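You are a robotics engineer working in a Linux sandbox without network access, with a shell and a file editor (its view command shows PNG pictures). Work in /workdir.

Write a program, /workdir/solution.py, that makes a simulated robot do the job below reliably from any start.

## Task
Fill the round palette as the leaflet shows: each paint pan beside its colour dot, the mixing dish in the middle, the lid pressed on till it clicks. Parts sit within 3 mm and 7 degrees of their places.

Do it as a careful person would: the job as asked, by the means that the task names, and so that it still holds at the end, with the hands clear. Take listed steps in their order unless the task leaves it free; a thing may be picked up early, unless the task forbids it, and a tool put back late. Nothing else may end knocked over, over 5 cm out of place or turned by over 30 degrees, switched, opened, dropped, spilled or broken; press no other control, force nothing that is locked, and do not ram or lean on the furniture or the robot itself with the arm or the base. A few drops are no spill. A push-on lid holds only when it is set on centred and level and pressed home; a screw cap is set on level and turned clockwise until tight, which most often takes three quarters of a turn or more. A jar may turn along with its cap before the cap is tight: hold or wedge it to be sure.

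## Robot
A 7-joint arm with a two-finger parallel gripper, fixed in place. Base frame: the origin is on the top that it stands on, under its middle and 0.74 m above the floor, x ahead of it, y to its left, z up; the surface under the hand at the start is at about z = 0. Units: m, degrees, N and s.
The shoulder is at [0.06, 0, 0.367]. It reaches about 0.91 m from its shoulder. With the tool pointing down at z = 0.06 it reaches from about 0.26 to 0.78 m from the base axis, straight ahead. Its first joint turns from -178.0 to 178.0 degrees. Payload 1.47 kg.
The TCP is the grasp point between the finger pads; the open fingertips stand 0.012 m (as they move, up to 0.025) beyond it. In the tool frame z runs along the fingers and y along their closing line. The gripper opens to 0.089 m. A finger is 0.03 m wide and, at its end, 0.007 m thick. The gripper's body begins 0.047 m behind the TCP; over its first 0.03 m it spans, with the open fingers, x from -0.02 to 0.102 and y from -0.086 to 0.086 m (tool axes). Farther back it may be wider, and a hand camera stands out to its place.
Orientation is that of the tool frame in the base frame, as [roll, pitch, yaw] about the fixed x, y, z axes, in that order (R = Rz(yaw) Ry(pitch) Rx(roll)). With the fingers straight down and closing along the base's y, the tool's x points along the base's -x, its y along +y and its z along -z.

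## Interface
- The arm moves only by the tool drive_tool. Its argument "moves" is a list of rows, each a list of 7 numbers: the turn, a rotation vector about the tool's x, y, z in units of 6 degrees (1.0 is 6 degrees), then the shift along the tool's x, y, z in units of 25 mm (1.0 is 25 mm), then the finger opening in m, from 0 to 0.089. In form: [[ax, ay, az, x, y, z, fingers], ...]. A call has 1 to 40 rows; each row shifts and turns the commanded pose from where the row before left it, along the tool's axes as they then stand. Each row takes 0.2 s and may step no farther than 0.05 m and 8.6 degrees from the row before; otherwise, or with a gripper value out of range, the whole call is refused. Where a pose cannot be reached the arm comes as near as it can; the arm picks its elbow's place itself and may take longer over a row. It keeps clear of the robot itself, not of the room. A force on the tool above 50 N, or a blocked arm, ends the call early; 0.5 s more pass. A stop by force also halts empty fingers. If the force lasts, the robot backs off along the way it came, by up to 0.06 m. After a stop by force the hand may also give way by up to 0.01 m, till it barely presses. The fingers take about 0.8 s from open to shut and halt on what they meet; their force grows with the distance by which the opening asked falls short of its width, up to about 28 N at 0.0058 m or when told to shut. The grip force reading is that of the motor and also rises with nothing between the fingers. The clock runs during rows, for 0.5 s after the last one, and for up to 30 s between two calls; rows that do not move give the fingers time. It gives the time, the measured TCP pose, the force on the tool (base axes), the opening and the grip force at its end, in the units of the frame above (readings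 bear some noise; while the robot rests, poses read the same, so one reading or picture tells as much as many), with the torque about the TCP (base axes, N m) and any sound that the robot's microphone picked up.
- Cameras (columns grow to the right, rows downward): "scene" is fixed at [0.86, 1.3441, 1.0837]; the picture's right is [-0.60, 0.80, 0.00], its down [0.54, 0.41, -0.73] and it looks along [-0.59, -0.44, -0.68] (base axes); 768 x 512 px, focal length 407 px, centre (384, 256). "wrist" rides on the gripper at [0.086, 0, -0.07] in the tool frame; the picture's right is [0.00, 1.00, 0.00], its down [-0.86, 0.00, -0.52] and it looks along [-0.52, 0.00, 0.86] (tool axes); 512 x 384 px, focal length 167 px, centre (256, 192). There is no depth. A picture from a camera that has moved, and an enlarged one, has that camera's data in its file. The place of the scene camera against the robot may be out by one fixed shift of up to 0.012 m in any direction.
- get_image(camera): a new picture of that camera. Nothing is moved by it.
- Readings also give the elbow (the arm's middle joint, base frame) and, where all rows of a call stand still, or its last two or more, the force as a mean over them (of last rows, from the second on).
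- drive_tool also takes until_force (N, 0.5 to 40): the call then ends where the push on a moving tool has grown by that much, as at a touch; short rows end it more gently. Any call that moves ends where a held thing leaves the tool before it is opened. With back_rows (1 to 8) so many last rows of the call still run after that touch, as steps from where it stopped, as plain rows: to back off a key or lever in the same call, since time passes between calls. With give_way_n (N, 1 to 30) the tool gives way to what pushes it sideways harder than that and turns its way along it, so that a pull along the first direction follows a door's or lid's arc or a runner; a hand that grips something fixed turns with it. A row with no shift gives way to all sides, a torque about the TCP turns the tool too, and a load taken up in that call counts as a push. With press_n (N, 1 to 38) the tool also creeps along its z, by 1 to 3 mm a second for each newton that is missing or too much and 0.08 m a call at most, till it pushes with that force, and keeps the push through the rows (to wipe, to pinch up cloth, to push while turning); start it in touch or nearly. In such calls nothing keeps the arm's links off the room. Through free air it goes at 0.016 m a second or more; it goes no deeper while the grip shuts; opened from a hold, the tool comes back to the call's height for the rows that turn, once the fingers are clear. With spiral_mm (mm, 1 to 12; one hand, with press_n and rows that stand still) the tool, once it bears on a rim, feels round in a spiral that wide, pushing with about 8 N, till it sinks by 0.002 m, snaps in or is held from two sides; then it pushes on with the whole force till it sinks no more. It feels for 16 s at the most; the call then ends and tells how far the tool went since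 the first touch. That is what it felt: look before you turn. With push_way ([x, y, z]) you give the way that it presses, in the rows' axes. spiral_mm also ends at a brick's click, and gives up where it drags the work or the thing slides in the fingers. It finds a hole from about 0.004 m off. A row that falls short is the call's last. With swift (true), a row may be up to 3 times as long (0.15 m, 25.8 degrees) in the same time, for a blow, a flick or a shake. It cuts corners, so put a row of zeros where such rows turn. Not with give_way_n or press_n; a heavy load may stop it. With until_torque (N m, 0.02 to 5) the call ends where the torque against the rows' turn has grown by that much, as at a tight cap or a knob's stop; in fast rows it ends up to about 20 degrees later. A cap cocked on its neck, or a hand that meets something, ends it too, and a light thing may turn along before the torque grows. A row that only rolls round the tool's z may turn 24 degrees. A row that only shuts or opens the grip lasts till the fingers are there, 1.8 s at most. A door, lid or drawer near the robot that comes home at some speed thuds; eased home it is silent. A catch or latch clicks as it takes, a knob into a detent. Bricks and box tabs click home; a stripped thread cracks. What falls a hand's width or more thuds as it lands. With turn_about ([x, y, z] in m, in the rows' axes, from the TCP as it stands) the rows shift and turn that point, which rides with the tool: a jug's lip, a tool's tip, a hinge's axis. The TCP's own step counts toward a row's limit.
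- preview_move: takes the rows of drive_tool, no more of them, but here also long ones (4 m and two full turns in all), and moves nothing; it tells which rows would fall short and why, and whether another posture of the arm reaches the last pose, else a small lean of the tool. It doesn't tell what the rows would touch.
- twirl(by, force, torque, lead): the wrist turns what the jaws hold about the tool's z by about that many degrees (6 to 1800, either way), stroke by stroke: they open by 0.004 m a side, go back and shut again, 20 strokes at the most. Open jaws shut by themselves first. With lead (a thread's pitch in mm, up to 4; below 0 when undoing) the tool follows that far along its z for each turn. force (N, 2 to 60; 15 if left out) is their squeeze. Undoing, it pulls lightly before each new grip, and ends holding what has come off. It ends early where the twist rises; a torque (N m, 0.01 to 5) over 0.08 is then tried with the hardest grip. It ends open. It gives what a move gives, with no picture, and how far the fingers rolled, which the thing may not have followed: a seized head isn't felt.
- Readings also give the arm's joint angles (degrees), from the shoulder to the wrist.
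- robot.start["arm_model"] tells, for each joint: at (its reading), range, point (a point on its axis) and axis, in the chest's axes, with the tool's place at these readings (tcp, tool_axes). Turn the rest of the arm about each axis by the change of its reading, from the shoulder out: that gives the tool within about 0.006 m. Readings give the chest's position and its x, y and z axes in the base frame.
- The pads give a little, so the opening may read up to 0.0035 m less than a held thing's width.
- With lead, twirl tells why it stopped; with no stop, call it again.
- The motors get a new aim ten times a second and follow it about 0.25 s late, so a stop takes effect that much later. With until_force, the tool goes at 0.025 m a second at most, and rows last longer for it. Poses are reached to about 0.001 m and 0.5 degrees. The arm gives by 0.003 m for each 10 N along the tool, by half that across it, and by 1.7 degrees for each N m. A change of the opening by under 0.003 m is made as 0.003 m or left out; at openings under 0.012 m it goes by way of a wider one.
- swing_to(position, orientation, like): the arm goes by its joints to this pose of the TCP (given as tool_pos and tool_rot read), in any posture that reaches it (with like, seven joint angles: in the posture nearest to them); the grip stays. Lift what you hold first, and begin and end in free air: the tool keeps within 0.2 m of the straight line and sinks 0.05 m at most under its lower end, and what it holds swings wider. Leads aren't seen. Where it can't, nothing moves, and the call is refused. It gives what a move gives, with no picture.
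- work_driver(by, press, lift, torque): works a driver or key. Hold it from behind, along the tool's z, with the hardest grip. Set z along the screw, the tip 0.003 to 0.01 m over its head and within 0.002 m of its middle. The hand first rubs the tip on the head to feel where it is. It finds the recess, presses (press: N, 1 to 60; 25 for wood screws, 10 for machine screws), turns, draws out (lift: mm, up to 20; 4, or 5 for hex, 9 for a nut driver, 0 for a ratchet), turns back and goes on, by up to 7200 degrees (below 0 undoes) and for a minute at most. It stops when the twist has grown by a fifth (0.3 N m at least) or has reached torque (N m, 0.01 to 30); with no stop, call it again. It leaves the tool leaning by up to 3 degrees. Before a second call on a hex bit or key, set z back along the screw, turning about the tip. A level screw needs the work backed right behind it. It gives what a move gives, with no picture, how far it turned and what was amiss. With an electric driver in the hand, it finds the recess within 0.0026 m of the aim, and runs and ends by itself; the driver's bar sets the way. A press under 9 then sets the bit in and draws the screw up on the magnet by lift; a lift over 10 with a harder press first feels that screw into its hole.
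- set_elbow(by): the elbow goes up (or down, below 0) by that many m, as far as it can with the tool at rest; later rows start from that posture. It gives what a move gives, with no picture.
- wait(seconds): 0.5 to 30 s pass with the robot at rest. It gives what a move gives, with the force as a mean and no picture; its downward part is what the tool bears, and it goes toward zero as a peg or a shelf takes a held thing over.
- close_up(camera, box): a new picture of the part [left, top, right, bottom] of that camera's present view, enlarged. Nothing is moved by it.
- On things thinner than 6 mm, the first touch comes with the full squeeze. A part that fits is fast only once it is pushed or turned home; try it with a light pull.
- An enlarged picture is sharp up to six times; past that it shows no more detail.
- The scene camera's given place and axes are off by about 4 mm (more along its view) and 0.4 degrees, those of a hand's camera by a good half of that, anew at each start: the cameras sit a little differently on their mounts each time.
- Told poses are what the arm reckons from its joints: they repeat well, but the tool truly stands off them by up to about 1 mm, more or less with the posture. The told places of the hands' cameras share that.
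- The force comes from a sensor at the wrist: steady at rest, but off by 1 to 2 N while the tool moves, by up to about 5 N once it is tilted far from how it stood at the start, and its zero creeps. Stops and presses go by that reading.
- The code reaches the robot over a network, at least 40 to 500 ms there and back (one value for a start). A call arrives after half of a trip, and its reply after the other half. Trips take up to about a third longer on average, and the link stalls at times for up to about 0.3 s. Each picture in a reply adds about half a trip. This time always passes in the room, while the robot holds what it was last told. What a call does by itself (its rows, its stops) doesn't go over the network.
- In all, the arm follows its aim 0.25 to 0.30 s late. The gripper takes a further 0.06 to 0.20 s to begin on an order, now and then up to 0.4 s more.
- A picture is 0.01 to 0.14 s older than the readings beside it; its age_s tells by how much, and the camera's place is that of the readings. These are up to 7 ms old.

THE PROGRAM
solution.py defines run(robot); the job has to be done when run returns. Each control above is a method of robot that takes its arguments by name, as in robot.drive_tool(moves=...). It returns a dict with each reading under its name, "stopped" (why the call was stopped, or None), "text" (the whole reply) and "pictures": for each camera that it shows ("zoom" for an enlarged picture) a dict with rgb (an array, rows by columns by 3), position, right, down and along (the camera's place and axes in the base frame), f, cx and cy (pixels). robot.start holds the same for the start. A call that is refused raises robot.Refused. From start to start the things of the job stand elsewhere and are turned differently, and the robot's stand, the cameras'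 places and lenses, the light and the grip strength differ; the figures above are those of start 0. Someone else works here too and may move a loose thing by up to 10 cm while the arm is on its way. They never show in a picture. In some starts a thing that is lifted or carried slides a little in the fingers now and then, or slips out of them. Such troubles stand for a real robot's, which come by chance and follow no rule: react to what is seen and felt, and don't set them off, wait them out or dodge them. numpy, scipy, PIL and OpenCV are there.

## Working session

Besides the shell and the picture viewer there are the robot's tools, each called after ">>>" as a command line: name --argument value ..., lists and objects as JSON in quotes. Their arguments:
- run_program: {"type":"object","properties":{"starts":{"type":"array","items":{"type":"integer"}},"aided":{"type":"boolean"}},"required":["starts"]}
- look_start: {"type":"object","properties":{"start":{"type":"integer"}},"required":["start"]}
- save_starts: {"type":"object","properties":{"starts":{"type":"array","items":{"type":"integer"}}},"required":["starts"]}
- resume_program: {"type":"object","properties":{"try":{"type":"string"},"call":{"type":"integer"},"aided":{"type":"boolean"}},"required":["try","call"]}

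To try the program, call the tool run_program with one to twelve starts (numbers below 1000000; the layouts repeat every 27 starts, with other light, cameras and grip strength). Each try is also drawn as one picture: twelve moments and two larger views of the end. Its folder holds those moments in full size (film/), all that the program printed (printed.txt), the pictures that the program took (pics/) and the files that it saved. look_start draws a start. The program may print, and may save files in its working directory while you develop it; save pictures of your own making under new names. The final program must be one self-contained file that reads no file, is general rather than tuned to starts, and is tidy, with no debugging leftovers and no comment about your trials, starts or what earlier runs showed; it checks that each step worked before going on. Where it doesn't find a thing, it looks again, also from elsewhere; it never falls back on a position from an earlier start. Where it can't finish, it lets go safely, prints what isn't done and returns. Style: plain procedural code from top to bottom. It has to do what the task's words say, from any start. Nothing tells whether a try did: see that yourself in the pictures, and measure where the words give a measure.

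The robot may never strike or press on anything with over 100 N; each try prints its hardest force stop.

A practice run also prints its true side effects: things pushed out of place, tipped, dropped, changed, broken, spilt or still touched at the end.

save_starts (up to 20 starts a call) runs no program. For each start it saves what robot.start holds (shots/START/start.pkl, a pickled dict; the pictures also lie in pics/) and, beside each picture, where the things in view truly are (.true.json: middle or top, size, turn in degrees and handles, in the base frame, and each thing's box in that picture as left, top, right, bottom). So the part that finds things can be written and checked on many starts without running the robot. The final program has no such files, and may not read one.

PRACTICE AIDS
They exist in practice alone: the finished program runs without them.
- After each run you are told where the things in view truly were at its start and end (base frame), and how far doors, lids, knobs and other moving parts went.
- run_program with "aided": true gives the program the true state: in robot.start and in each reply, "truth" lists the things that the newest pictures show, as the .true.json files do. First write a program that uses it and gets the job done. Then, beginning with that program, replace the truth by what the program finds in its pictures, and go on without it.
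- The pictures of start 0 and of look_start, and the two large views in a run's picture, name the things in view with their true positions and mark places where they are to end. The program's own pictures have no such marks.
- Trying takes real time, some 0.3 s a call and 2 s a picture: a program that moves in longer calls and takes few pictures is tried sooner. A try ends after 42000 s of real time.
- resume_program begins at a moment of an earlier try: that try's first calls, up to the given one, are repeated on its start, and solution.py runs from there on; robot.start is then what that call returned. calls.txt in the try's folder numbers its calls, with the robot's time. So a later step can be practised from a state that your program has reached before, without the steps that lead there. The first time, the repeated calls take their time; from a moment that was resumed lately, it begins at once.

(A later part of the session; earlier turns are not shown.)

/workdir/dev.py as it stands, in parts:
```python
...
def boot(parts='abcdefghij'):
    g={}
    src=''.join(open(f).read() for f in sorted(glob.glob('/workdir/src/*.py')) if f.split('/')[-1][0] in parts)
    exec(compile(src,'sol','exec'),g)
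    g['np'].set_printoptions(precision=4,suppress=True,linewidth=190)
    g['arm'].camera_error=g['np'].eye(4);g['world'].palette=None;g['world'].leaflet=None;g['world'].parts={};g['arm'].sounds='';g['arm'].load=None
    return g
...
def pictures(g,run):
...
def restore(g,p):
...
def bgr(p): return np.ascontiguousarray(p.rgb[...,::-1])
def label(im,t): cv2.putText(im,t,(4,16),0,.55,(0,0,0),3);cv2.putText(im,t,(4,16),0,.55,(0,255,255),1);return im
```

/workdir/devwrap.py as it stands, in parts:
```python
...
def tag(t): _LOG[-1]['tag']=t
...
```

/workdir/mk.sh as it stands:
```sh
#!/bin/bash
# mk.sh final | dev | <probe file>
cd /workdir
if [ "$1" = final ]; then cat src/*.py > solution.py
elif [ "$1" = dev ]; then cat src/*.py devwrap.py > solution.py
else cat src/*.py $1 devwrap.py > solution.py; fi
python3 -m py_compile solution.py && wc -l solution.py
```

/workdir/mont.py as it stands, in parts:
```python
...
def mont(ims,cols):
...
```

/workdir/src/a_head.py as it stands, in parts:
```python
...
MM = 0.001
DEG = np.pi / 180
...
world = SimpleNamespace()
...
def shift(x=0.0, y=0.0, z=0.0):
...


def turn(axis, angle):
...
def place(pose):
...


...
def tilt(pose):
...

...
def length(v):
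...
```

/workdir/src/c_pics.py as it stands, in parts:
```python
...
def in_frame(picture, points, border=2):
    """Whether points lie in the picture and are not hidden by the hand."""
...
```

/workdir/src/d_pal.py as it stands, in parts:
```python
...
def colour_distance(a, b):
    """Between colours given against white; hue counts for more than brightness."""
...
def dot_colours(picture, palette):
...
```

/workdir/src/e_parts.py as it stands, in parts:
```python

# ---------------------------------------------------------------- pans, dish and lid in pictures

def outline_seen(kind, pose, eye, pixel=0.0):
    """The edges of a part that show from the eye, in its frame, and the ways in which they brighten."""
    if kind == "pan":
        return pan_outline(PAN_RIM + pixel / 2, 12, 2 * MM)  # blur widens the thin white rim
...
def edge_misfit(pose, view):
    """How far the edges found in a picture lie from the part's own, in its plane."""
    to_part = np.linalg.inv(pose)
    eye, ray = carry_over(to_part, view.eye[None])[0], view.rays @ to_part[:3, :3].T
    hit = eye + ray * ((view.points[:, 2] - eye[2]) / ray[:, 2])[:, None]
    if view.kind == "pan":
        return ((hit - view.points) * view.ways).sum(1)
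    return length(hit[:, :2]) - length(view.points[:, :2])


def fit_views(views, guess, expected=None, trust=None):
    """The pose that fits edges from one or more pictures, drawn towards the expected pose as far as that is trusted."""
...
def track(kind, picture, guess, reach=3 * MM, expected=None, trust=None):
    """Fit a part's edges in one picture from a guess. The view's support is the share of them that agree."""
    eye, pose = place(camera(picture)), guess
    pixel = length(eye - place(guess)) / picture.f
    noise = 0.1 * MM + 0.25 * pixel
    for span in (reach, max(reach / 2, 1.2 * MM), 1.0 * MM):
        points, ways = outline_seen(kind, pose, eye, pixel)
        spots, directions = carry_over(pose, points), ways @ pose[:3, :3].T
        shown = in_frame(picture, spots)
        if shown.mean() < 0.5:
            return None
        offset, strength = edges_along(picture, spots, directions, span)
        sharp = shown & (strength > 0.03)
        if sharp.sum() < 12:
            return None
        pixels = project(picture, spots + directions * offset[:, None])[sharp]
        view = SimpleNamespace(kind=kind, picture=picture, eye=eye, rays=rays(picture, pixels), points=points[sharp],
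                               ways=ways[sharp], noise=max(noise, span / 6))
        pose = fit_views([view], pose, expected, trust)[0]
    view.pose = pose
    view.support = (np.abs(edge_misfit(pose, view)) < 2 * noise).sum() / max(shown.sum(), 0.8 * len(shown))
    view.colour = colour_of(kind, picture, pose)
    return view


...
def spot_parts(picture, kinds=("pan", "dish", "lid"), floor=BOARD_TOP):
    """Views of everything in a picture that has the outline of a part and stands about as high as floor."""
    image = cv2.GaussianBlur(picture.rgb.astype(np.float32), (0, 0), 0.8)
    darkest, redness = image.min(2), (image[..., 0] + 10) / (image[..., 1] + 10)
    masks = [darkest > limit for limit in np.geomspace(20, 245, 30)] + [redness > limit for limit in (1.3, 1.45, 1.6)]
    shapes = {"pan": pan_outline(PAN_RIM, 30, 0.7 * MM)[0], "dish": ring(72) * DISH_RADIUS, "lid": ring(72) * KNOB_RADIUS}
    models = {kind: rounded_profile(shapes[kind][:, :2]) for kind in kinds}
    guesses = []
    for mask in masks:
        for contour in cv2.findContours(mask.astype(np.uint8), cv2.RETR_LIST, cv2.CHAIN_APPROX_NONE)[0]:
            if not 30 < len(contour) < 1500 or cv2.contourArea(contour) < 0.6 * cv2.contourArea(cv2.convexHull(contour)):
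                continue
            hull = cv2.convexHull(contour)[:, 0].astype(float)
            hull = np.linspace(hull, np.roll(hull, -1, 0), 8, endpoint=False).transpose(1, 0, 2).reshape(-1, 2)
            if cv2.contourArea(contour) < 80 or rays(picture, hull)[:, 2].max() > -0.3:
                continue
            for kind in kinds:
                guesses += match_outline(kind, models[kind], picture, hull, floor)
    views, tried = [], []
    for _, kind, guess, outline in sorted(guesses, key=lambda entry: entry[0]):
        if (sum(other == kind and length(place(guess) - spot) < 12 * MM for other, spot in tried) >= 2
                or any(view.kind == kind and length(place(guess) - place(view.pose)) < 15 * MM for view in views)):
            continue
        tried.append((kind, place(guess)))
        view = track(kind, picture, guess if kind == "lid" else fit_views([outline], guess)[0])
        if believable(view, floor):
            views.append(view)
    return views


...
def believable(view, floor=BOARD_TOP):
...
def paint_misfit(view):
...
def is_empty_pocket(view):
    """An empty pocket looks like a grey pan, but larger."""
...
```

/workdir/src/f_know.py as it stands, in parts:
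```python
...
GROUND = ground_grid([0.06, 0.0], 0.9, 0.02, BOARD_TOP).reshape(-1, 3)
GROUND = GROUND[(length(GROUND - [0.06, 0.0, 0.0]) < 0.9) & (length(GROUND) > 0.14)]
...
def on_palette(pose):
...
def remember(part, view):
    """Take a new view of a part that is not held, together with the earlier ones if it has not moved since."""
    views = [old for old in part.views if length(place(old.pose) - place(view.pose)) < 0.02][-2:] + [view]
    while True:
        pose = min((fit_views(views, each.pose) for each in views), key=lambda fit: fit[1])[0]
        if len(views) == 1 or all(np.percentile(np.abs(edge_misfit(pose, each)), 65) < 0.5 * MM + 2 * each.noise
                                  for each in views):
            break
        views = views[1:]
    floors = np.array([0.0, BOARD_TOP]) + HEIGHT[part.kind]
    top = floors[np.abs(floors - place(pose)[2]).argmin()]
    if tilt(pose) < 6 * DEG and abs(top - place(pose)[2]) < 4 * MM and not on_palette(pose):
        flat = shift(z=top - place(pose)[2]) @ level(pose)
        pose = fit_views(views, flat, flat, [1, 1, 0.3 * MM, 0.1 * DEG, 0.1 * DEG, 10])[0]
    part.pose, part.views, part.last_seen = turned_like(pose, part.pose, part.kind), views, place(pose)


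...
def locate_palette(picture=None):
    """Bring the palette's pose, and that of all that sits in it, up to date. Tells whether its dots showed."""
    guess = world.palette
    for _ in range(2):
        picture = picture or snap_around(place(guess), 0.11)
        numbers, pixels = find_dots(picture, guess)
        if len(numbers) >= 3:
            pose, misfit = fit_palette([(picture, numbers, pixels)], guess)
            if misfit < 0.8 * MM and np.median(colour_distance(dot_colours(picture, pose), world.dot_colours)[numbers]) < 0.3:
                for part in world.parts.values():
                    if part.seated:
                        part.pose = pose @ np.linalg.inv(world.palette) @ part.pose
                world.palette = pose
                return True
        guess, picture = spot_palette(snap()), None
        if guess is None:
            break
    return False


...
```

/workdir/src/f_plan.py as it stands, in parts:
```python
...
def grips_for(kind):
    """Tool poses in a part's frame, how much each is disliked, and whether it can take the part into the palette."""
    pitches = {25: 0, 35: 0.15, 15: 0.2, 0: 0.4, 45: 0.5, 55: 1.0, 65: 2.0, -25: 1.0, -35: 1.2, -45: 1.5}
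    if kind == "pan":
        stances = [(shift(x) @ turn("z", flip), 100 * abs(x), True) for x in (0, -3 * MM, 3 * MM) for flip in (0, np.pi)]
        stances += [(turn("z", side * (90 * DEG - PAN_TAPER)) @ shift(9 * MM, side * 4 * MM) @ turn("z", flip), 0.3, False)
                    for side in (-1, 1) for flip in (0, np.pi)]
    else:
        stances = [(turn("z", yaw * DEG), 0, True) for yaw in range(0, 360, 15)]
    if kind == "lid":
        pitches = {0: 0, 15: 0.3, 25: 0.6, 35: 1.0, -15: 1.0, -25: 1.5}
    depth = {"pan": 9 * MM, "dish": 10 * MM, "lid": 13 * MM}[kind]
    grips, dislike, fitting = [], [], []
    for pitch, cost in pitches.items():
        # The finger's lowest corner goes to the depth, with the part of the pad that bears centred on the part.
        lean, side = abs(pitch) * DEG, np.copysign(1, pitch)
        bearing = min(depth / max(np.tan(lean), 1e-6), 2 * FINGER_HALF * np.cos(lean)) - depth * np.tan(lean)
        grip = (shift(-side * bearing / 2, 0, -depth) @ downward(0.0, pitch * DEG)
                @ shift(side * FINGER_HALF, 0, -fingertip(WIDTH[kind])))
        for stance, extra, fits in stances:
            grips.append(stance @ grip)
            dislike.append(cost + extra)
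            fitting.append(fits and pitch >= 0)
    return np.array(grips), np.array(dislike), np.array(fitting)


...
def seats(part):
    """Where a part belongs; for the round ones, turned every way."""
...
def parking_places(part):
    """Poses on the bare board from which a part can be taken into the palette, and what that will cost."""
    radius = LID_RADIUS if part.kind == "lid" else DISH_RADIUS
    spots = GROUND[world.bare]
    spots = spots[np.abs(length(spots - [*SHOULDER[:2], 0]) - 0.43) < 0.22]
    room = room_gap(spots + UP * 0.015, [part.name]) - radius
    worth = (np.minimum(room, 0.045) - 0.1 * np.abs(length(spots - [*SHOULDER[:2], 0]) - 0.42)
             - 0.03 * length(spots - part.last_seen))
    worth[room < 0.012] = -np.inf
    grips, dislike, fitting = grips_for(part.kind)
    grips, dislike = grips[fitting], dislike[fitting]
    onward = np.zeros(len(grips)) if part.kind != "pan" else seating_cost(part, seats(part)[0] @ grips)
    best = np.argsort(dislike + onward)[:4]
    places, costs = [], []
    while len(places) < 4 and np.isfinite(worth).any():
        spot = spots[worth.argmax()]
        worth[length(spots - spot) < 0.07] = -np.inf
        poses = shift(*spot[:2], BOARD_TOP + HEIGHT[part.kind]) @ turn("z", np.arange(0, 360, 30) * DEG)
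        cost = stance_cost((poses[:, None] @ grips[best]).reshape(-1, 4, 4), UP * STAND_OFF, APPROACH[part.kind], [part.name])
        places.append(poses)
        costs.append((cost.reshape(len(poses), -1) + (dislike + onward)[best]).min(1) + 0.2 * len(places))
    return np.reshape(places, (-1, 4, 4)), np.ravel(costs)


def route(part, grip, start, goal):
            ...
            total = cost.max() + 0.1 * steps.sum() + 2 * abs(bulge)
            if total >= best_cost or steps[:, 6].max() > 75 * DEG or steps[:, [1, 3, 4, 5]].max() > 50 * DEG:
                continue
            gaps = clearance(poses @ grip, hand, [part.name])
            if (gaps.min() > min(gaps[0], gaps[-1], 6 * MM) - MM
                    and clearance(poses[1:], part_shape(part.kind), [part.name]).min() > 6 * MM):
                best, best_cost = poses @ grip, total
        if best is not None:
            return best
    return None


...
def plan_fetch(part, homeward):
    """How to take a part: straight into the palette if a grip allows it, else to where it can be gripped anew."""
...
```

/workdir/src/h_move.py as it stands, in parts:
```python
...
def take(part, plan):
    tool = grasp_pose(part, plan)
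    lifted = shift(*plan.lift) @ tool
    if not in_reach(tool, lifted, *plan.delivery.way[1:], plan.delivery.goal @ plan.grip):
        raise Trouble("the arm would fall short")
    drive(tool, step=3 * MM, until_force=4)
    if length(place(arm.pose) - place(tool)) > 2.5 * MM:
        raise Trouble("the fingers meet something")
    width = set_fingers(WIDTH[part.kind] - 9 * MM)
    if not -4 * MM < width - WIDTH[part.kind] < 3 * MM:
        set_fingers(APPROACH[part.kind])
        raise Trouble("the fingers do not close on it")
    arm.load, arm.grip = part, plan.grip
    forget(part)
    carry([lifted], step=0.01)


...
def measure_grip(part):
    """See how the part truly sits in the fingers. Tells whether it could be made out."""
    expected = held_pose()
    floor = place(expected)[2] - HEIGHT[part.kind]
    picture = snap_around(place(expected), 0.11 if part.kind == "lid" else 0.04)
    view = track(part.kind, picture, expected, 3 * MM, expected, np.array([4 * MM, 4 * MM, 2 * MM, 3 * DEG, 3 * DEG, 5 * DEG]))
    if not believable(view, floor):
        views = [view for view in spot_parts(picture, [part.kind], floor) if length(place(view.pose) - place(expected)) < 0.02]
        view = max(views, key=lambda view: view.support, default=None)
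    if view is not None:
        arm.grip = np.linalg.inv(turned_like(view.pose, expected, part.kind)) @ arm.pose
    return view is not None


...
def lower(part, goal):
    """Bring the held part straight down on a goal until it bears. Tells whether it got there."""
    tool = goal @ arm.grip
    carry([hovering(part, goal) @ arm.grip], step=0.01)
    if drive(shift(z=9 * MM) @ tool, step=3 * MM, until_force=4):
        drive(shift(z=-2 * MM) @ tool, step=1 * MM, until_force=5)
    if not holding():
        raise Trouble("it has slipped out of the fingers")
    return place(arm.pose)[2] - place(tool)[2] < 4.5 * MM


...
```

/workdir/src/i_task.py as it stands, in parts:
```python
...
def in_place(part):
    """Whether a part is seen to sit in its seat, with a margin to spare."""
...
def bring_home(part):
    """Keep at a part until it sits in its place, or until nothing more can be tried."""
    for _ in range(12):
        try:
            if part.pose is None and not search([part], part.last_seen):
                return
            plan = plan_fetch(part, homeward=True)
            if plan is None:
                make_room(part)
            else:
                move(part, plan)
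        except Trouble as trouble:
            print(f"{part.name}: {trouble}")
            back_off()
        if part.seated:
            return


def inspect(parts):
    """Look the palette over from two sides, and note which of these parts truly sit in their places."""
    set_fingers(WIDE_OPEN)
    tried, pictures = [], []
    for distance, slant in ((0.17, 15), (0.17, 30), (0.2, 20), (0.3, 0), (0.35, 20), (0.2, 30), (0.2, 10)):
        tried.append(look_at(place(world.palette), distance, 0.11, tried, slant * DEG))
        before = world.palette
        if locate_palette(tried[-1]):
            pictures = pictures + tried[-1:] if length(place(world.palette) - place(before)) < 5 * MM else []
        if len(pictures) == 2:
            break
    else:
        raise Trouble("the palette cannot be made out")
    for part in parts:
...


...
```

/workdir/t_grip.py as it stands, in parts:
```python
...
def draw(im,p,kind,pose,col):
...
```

View /workdir/m1.png

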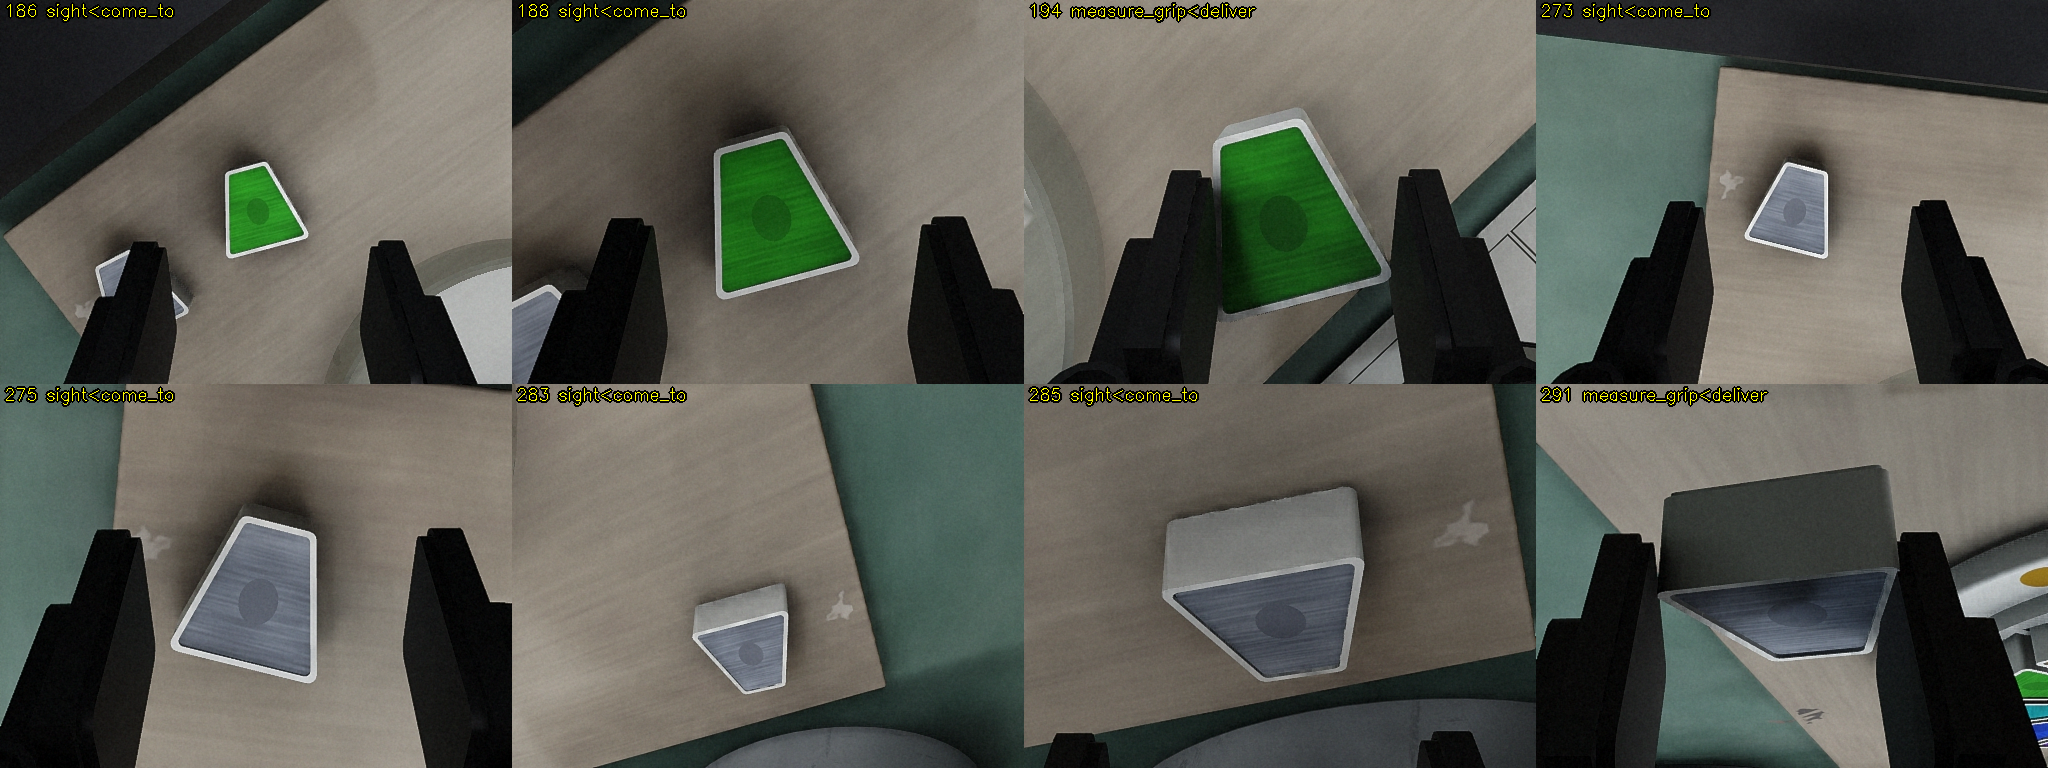

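```bash
cd /workdir && python3 - <<'E'
def sub(p,*pairs):
    p='/workdir/src/'+p;s=open(p).read()
    for a,b in zip(pairs[::2],pairs[1::2]):
        assert a in s,(p,a)
        s=s.replace(a,b)
    open(p,'w').write(s)
open('/workdir/ed.py','w').write('''def sub(p,*pairs):
    p='/workdir/src/'+p;s=open(p).read()
    for a,b in zip(pairs[::2],pairs[1::2]):
        assert a in s,(p,a)
        s=s.replace(a,b)
    open(p,'w').write(s)
''')
sub('f_plan.py','''shift(9 * MM, side * 4 * MM) @ turn("z", flip), 0.3, False)
                    for side''','''shift(12.5 * MM, side * 4.5 * MM, -3 * MM) @ turn("z", flip),
                     0.3, False) for side''',
'''            return best
    return None''','''            return best[[1, *range(2, len(best), 2)]]
    return None''',
'''    worth[room < 0.012] = -np.inf
''','''    under = length(spots[:, None] - GROUND) < radius
    worth += 0.1 * (under & world.bare).sum(1) / under.sum(1) * (part.kind == "lid")
    worth[room < 0.012] = -np.inf
''')
sub('h_move.py','plan.delivery.way[1:]','plan.delivery.way','delivery.way[1:]','delivery.way',
'''    if not believable(view, floor):
''','''    if view is None or view.support < SUPPORT[part.kind] - 0.15:
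''',
'step=1 * MM, until_force=5)','step=1 * MM, until_force=10)','< 4.5 * MM','< 4 * MM')
sub('e_parts.py','''        shown = in_frame(picture, spots)
        if shown.mean() < 0.5:''','''        shown = in_frame(picture, np.array([spots, spots + directions * (2 * MM if kind == "lid" else 0)])).all(0)
        if shown.mean() < 0.5:''',
'''    if view.kind == "pan":
        return view.support > 0.8 and paint_misfit(view).min() < 0.7 and not is_empty_pocket(view)
    if view.kind == "dish":
        return view.support > 0.7 and view.colour.min() > 1.05
    return view.support > 0.55 and view.colour[0] > 1.2 * view.colour[1]
''','''    if view.support < SUPPORT[view.kind]:
        return False
    if view.kind == "pan":
        return paint_misfit(view).min() < 0.7 and not is_empty_pocket(view)
    if view.kind == "dish":
        return np.ptp(view.colour) < 0.2 * view.colour.max() and view.brightness > 1.05
    return view.colour[0] > 1.2 * view.colour[1]
''' if 0 else '''    if view.support < SUPPORT[view.kind]:
        return False
    if view.kind == "pan":
        return paint_misfit(view).min() < 0.7 and not is_empty_pocket(view)
    if view.kind == "dish":
        return view.colour.min() > 1.05 or on_palette(view.pose)
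    return view.colour[0] > 1.2 * view.colour[1]
''',
'''# ---------------------------------------------------------------- pans, dish and lid in pictures
''','''# ---------------------------------------------------------------- pans, dish and lid in pictures

SUPPORT = {"pan": 0.8, "dish": 0.7, "lid": 0.55}  # the share of a part's outline that has to show

''')
sub('f_know.py','''            if misfit < 0.8 * MM and np.median(colour_distance(dot_colours(picture, pose), world.dot_colours)[numbers]) < 0.3:
''','''            colours = dot_colours(picture, pose)[numbers]
            unlike = [colour_distance(colours, world.dot_colours[numbers - k]).mean() for k in range(12)]
            if misfit < 0.8 * MM and np.argmin(unlike) == 0:
''')
E
python3 t_grip.py 014 | grep -v dots; python3 - <<'E'
from dev import *
g=boot();globals().update(g)
P=pictures(g,'014')
for p in P:
    if p.tag.startswith('look_at<insp') or p.i in (407,476,479):
        restore(g,p);V=spot_parts(p);print(p.i,[(v.kind,round(v.support,2),place(v.pose).round(3),v.colour.round(2)) for v in V if v.kind!='pan'],len(V))
E
```

```text
014 377 dish (np.float64(0.81), array([2.7516, 3.171 , 1.0348], dtype=float32), np.True_)
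014 381 dish (np.float64(0.7), array([0.7071, 0.7262, 0.7635], dtype=float32), np.False_)
014 399 dish (np.float64(0.81), array([1.285 , 2.257 , 5.3299], dtype=float32), np.True_)
014 423 lid (np.float64(0.53), array([2.2369, 2.0943, 2.0099], dtype=float32), False)
014 430 lid (np.float64(0.52), array([1.1331, 0.878 , 0.6405], dtype=float32), False)
014 447 lid (np.float64(0.41), array([2.2379, 1.9991, 2.1293], dtype=float32), False)
014 451 lid (np.float64(0.41), array([0.9275, 0.7665, 0.5386], dtype=float32), False)
014 468 lid (np.float64(0.55), array([2.092 , 1.6709, 1.6441], dtype=float32), False)
363 [] 8
365 [] 15
407 [('dish', np.float64(1.0), array([ 0.33 , -0.299,  0.043]), array([1.81, 1.8 , 1.78], dtype=float32))] 1
410 [('dish', np.float64(1.0), array([ 0.33 , -0.299,  0.043]), array([1.73, 1.76, 1.73], dtype=float32))] 10
412 [('dish', np.float64(1.0), array([ 0.33 , -0.3  ,  0.043]), array([1.86, 1.83, 1.82], dtype=float32))] 15
476 [] 17
479 [] 12
```

```bash
cd /workdir && python3 - <<'E'
from ed import sub
sub('e_parts.py',' or on_palette(view.pose)','')
from t_grip import *
P=pictures(g,'014');ims=[]
for p in P:
    if p.i in (363,365,410,412,476,479):
        restore(g,p);V=spot_parts(p);im=bgr(p)
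        for v in V:
            ok=min(length(place(v.pose)-place(seats(q)[0])) for q in world.parts.values())<.006
            draw(im,p,v.kind,v.pose,(0,255,0) if ok else (0,0,255))
            if not ok: print(p.i,v.kind,place(v.pose).round(3),round(tilt(v.pose)/DEG),round(v.support,2),v.colour.round(2))
        if p.i>470:
            v=track('lid',p,seats(world.parts['lid'])[0]);print('lid',v.support,v.colour);draw(im,p,'lid',v.pose,(255,0,0))
        ims.append(label(im,str(p.i)))
cv2.imwrite('m1.png',mont(ims,3))
E
```

```text
lid 0.8243243243243243 [0.9701 0.6632 0.4966]
lid 0.8513513513513513 [0.9029 0.6065 0.4602]
```

View /workdir/m1.png

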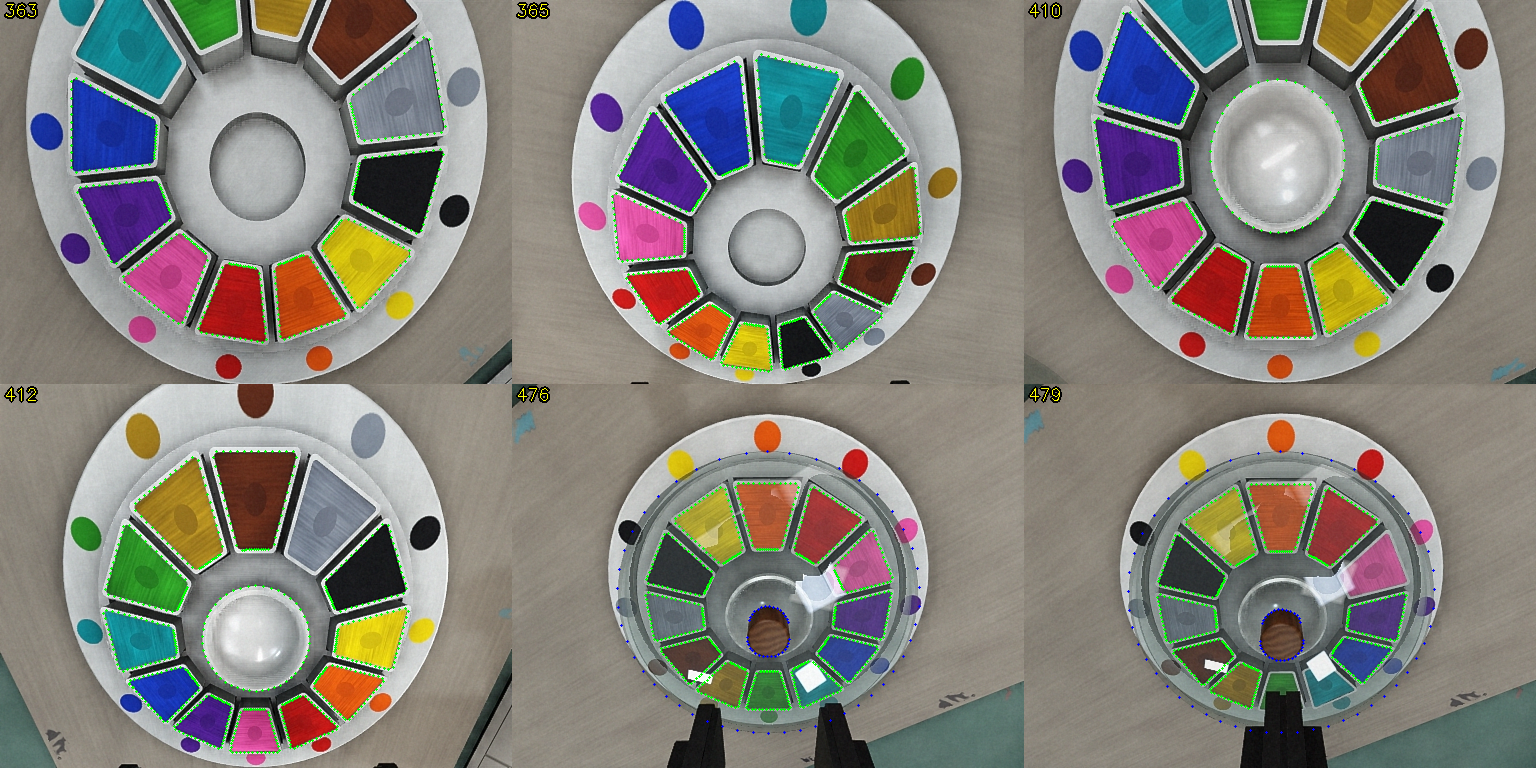

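```bash
cd /workdir && python3 - <<'E'
from ed import sub
sub('e_parts.py','''        if believable(view, floor):
            views.append(view)
''','''        if believable(view, floor) and not any(
                other.kind == kind and length(place(other.pose) - place(view.pose)) < 15 * MM for other in views):
            views.append(view)
''','''    view.support = (np.abs(edge_misfit(pose, view)) < 2 * noise).sum() / max(shown.sum(), 0.8 * len(shown))
''','''    agreeing = (np.abs(edge_misfit(pose, view)) < 2 * noise).sum()
    view.support = agreeing / max(shown.sum(), (0.8 if expected is None else 0.5) * len(shown))
''')
sub('i_task.py','((0.17, 15), (0.17, 30), (0.2, 20),','((0.22, 10), (0.22, 30), (0.2, 20),',
'''                return
            plan = plan_fetch(part, homeward=True)
''','''                return
            if len(part.views) > 1 and in_place(part):
                part.seated = True
                return
            plan = plan_fetch(part, homeward=True)
''')
sub('h_move.py','SUPPORT[part.kind] - 0.15','SUPPORT[part.kind] - 0.1')
E
python3 t_grip.py 014 | grep -v dots; ./mk.sh dev
```

```text
014 377 dish (np.float64(0.86), array([2.7516, 3.171 , 1.0348], dtype=float32), np.False_)
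014 381 dish (np.float64(0.71), array([0.7071, 0.7262, 0.7635], dtype=float32), np.False_)
014 399 dish (np.float64(0.86), array([1.285 , 2.257 , 5.3299], dtype=float32), np.True_)
014 423 lid (np.float64(0.58), array([2.2369, 2.0943, 2.0099], dtype=float32), np.False_)
014 430 lid (np.float64(0.57), array([1.1331, 0.878 , 0.6405], dtype=float32), np.True_)
014 447 lid (np.float64(0.44), array([2.2379, 1.9991, 2.1293], dtype=float32), False)
014 451 lid (np.float64(0.43), array([0.9275, 0.7665, 0.5386], dtype=float32), False)
014 468 lid (np.float64(0.58), array([2.092 , 1.6709, 1.6441], dtype=float32), np.True_)
1593 solution.py
```

>>> run_program --starts '[50,47,36,43]' --aided true

```text
start 50: the program ran to its end; ended at 1112 s after 549 calls; force stops 0; side effects: none; picture: runs/015_start50/film.png
truly, at the start (base frame, m): yellow paint pan middle [0.416, 0.143, 0.018], turned -123.0 degrees; orange paint pan middle [0.136, -0.129, 0.018], turned -155.0 degrees; red paint pan middle [0.532, 0.139, 0.018], turned -130.0 degrees; pink paint pan middle [0.519, 0.281, 0.018], turned 91.0 degrees; purple paint pan middle [0.156, -0.049, 0.018], turned 38.0 degrees; blue paint pan middle [0.553, -0.03, 0.018], turned 145.0 degrees; teal paint pan middle [0.45, 0.223, 0.018], turned 4.0 degrees; gold paint pan middle [0.508, 0.075, 0.018], turned -51.0 degrees; brown paint pan middle [0.589, 0.196, 0.018], turned -110.0 degrees; black paint pan middle [0.684, 0.05, 0.018], turned 34.0 degrees; mixing dish middle [0.68, 0.216, 0.017], turned -91.0 degrees; clear palette lid middle [0.225, -0.26, 0.033], turned -135.0 degrees; round palette middle [0.373, -0.048, 0.018], turned -135.0 degrees; palette board middle [0.373, -0.048, 0.005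], turned -135.0 degrees
truly, at the end (base frame, m): yellow paint pan middle [0.415, -0.09, 0.029], turned -134.0 degrees; orange paint pan middle [0.389, -0.106, 0.029], turned -165.0 degrees; red paint pan middle [0.359, -0.105, 0.029], turned 165.0 degrees; pink paint pan middle [0.332, -0.091, 0.029], turned 135.0 degrees; purple paint pan middle [0.12, -0.08, 0.018], turned 59.0 degrees; blue paint pan middle [0.316, -0.033, 0.029], turned 75.0 degrees; teal paint pan middle [0.331, -0.007, 0.029], turned 45.0 degrees; green paint pan middle [0.359, 0.01, 0.029], turned 15.0 degrees; gold paint pan middle [0.389, 0.009, 0.029], turned -15.0 degrees; brown paint pan middle [0.414, -0.007, 0.029], turned -45.0 degrees; grey paint pan middle [0.431, -0.033, 0.029], turned -75.0 degrees; black paint pan middle [0.431, -0.064, 0.029], turned -105.0 degrees; mixing dish middle [0.68, 0.216, 0.017], turned -91.0 degrees; clear palette lid middle [0.225, -0.26, 0.033], turned -135.0 degrees; round palette middle [0.374, -0.048, 0.018], turned -135.0 degrees; palette board middle [0.373, -0.048, 0.005], turned -135.0 degrees
truly, parts that move: window handle turns from 0 (shut) to 90 (open) degrees: 0 at the start, 0 to 0 on the way, 0 at the end
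orange: it is not where it was
purple: the fingers do not close on it
purple: the fingers do not close on it
purple: the fingers do not close on it
purple: the fingers do not close on it
purple: the fingers do not close on it
purple: the fingers do not close on it
purple: the fingers do not close on it
purple: it is not where it was
purple: the fingers do not close on it
purple: it is not where it was
purple: the fingers do not close on it
blue: the fingers do not close on it
green: there is no clear way for the hand
green: the arm would fall short
Giving up: the camera cannot get a view
Not done: the lid is not pressed on; not in place: purple, dish, lid.
calls 550 pics 153 robot time 1111.3 real 765

start 47: the program ran to its end; ended at 823 s after 473 calls; force stops 0; side effects: none; picture: runs/015_start47/film.png
truly, at the start (base frame, m): yellow paint pan middle [0.509, -0.21, 0.018], turned -83.0 degrees; orange paint pan middle [0.105, -0.188, 0.018], turned 160.0 degrees; red paint pan middle [0.595, -0.302, 0.018], turned -59.0 degrees; pink paint pan middle [0.689, -0.137, 0.018], turned 45.0 degrees; purple paint pan middle [0.235, -0.142, 0.018], turned -65.0 degrees; blue paint pan middle [0.485, -0.372, 0.018], turned -38.0 degrees; teal paint pan middle [0.575, -0.193, 0.018], turned -168.0 degrees; green paint pan middle [0.04, -0.188, 0.018], turned 160.0 degrees; gold paint pan middle [0.511, -0.263, 0.018], turned -175.0 degrees; brown paint pan middle [0.744, -0.402, 0.009], turned -2.0 degrees; grey paint pan middle [-0.025, -0.188, 0.018], turned 172.0 degrees; black paint pan middle [0.566, -0.378, 0.018], turned -73.0 degrees; mixing dish middle [0.663, -0.416, 0.02], turned -149.0 degrees; clear palette lid middle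 [0.075, -0.343, 0.033], turned 180.0 degrees; round palette middle [0.33, -0.298, 0.018], turned -180.0 degrees; palette board middle [0.33, -0.298, 0.005], turned -180.0 degrees
truly, at the end (base frame, m): yellow paint pan middle [0.33, -0.357, 0.029], turned 180.0 degrees; orange paint pan middle [0.301, -0.349, 0.029], turned 150.0 degrees; red paint pan middle [0.28, -0.328, 0.029], turned 120.0 degrees; pink paint pan middle [0.271, -0.299, 0.029], turned 90.0 degrees; purple paint pan middle [0.28, -0.27, 0.029], turned 60.0 degrees; blue paint pan middle [0.301, -0.248, 0.029], turned 30.0 degrees; teal paint pan middle [0.33, -0.239, 0.029], turned 0.0 degrees; green paint pan middle [0.36, -0.248, 0.029], turned -30.0 degrees; gold paint pan middle [0.382, -0.269, 0.029], turned -60.0 degrees; brown paint pan middle [0.389, -0.299, 0.029], turned -90.0 degrees; grey paint pan middle [0.381, -0.329, 0.029], turned -120.0 degrees; black paint pan middle [0.36, -0.349, 0.029], turned -150.0 degrees; mixing dish middle [0.33, -0.298, 0.031], turned -152.0 degrees; clear palette lid middle [0.33, -0.298, 0.044], turned -139.0 degrees; round palette middle [0.33, -0.298, 0.018], turned 180.0 degrees; palette board middle [0.33, -0.298, 0.005], turned 180.0 degrees
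green: it has slipped out of the fingers
green: it has slipped out of the fingers
grey: the fingers do not close on it
Done: the palette is filled and its lid has clicked.
calls 474 pics 138 robot time 822.6 real 625

start 36: the program ran to its end; ended at 1243 s after 709 calls; force stops 0; side effects: none; picture: runs/015_start36/film.png
truly, at the start (base frame, m): yellow paint pan middle [0.475, 0.188, 0.018], turned -38.0 degrees; orange paint pan middle [0.255, -0.043, 0.018], turned -132.0 degrees; red paint pan middle [0.63, 0.208, 0.018], turned -29.0 degrees; pink paint pan middle [0.664, 0.382, 0.013], turned -158.0 degrees; purple paint pan middle [0.241, 0.215, 0.009], turned -95.0 degrees; blue paint pan middle [0.619, 0.051, 0.018], turned -75.0 degrees; teal paint pan middle [0.574, 0.284, 0.018], turned -97.0 degrees; green paint pan middle [0.161, -0.105, 0.018], turned -155.0 degrees; gold paint pan middle [0.548, 0.128, 0.018], turned -29.0 degrees; brown paint pan middle [0.665, 0.302, 0.018], turned -34.0 degrees; grey paint pan middle [0.115, -0.151, 0.018], turned -143.0 degrees; black paint pan middle [0.752, 0.089, 0.016], turned 156.0 degrees; mixing dish middle [0.818, 0.221, 0.017], turned -165.0 degrees; clear palette lid middle [0.296, -0.19, 0.033], turned -135.0 degrees
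truly, at the end (base frame, m): yellow paint pan middle [0.486, -0.02, 0.029], turned -135.0 degrees; orange paint pan middle [0.46, -0.034, 0.029], turned -165.0 degrees; red paint pan middle [0.43, -0.034, 0.029], turned 165.0 degrees; pink paint pan middle [0.402, -0.019, 0.029], turned 135.0 degrees; purple paint pan middle [0.388, 0.007, 0.029], turned 105.0 degrees; blue paint pan middle [0.388, 0.038, 0.029], turned 75.0 degrees; teal paint pan middle [0.403, 0.064, 0.029], turned 45.0 degrees; green paint pan middle [0.43, 0.079, 0.029], turned 15.0 degrees; gold paint pan middle [0.461, 0.08, 0.029], turned -15.0 degrees; brown paint pan middle [0.486, 0.065, 0.029], turned -45.0 degrees; grey paint pan middle [0.502, 0.038, 0.029], turned -75.0 degrees; black paint pan middle [0.502, 0.007, 0.029], turned -105.0 degrees; mixing dish middle [0.445, 0.022, 0.031], turned 135.0 degrees; clear palette lid middle [0.445, 0.023, 0.044], turned -96.0 degrees; round palette middle [0.445, 0.023, 0.018], turned -135.0 degrees; palette board middle [0.444, 0.023, 0.005], turned -135.0 degrees
truly, parts that move: window handle turns from 0 (shut) to 90 (open) degrees: 0 at the start, 0 to 0 on the way, 0 at the end
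y for the hand
teal: there is no clear way for the hand
teal: there is no clear way for the hand
teal: there is no clear way for the hand
teal: there is no clear way for the hand
teal: there is no clear way for the hand
teal: there is no clear way for the hand
green: the camera cannot get a view
green: the camera cannot get a view
green: the camera cannot get a view
green: the camera cannot get a view
green: the camera cannot get a view
green: the camera cannot get a view
green: the camera cannot get a view
green: the camera cannot get a view
green: the camera cannot get a view
green: the camera cannot get a view
green: the camera cannot get a view
green: the camera cannot get a view
gold: there is no clear way for the hand
gold: there is no clear way for the hand
gold: there is no clear way for the hand
gold: there is no clear way for the hand
gold: there is no clear way for the hand
gold: there is no clear way for the hand
gold: there is no clear way for the hand
gold: there is no clear way for the hand
gold: there is no clear way for the hand
gold: there is no clear way for the hand
gold: there is no clear way for the hand
gold: there is no clear way for the hand
brown: there is no clear way for the hand
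brown: there is no clear way for the hand
brown: there is no clear way for the hand
brown: there is no clear way for the hand
brown: there is no clear way for the hand
brown: there is no clear way for the hand
brown: there is no clear way for the hand
brown: there is no clear way for the hand
brown: there is no clear way for the hand
brown: there is no clear way for the hand
brown: there is no clear way for the hand
brown: there is no clear way for the hand
grey: there is no clear way for the hand
grey: there is no clear way for the hand
grey: there is no clear way for the hand
grey: there is no clear way for the hand
grey: there is no clear way for the hand
grey: there is no clear way for the hand
grey: there is no clear way for the hand
grey: there is no clear way for the hand
grey: there is no clear way for the hand
grey: there is no clear way for the hand
grey: it is not where it was
grey: the hand is held up while it carries
teal: the fingers do not close on it
teal: the fingers do not close on it
teal: it has slipped out of the fingers
teal: it has slipped out of the fingers
brown: the fingers do not close on it
brown: the fingers do not close on it
Done: the palette is filled and its lid has clicked.
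calls 710 pics 177 robot time 1242.6 real 972

start 43: the program ran to its end; ended at 1279 s after 740 calls; force stops 0; side effects: none; picture: runs/015_start43/film.png
truly, at the start (base frame, m): yellow paint pan middle [0.506, -0.212, 0.018], turned 103.0 degrees; orange paint pan middle [0.147, -0.189, 0.018], turned -129.0 degrees; red paint pan middle [0.575, -0.278, 0.018], turned -175.0 degrees; pink paint pan middle [0.65, -0.176, 0.018], turned 46.0 degrees; purple paint pan middle [0.217, -0.136, 0.018], turned 157.0 degrees; blue paint pan middle [0.531, -0.37, 0.018], turned 122.0 degrees; teal paint pan middle [0.575, -0.193, 0.018], turned -168.0 degrees; green paint pan middle [0.04, -0.188, 0.018], turned 160.0 degrees; gold paint pan middle [0.495, -0.278, 0.018], turned -175.0 degrees; brown paint pan middle [0.709, -0.267, 0.018], turned 146.0 degrees; grey paint pan middle [-0.025, -0.188, 0.018], turned 172.0 degrees; black paint pan middle [0.595, -0.472, 0.015], turned -126.0 degrees; mixing dish middle [0.611, -0.376, 0.02], turned 125.0 degrees; clear palette lid middle [0.075, -0.343, 0.033], turned -180.0 degrees; round palette middle [0.33, -0.298, 0.018], turned -180.0 degrees; palette board middle [0.33, -0.298, 0.005], turned -180.0 degrees
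truly, at the end (base frame, m): yellow paint pan middle [0.33, -0.357, 0.029], turned -180.0 degrees; orange paint pan middle [0.301, -0.35, 0.029], turned 150.0 degrees; red paint pan middle [0.28, -0.328, 0.029], turned 120.0 degrees; pink paint pan middle [0.271, -0.297, 0.029], turned 90.0 degrees; purple paint pan middle [0.28, -0.268, 0.029], turned 60.0 degrees; blue paint pan middle [0.302, -0.247, 0.029], turned 30.0 degrees; teal paint pan middle [0.331, -0.239, 0.029], turned 1.0 degrees; green paint pan middle [0.361, -0.247, 0.029], turned -30.0 degrees; gold paint pan middle [0.383, -0.269, 0.029], turned -60.0 degrees; brown paint pan middle [0.39, -0.298, 0.029], turned -90.0 degrees; grey paint pan middle [0.382, -0.327, 0.029], turned -119.0 degrees; black paint pan middle [0.361, -0.349, 0.029], turned -150.0 degrees; mixing dish middle [0.331, -0.298, 0.031], turned 99.0 degrees; clear palette lid middle [0.331, -0.298, 0.044], turned -135.0 degrees; round palette middle [0.331, -0.298, 0.018], turned 180.0 degrees; palette board middle [0.33, -0.298, 0.005], turned -180.0 degrees
grey: the fingers do not close on it
grey: it is not where it was set down
Done: the palette is filled and its lid has clicked.
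calls 741 pics 227 robot time 1279.3 real 976
```

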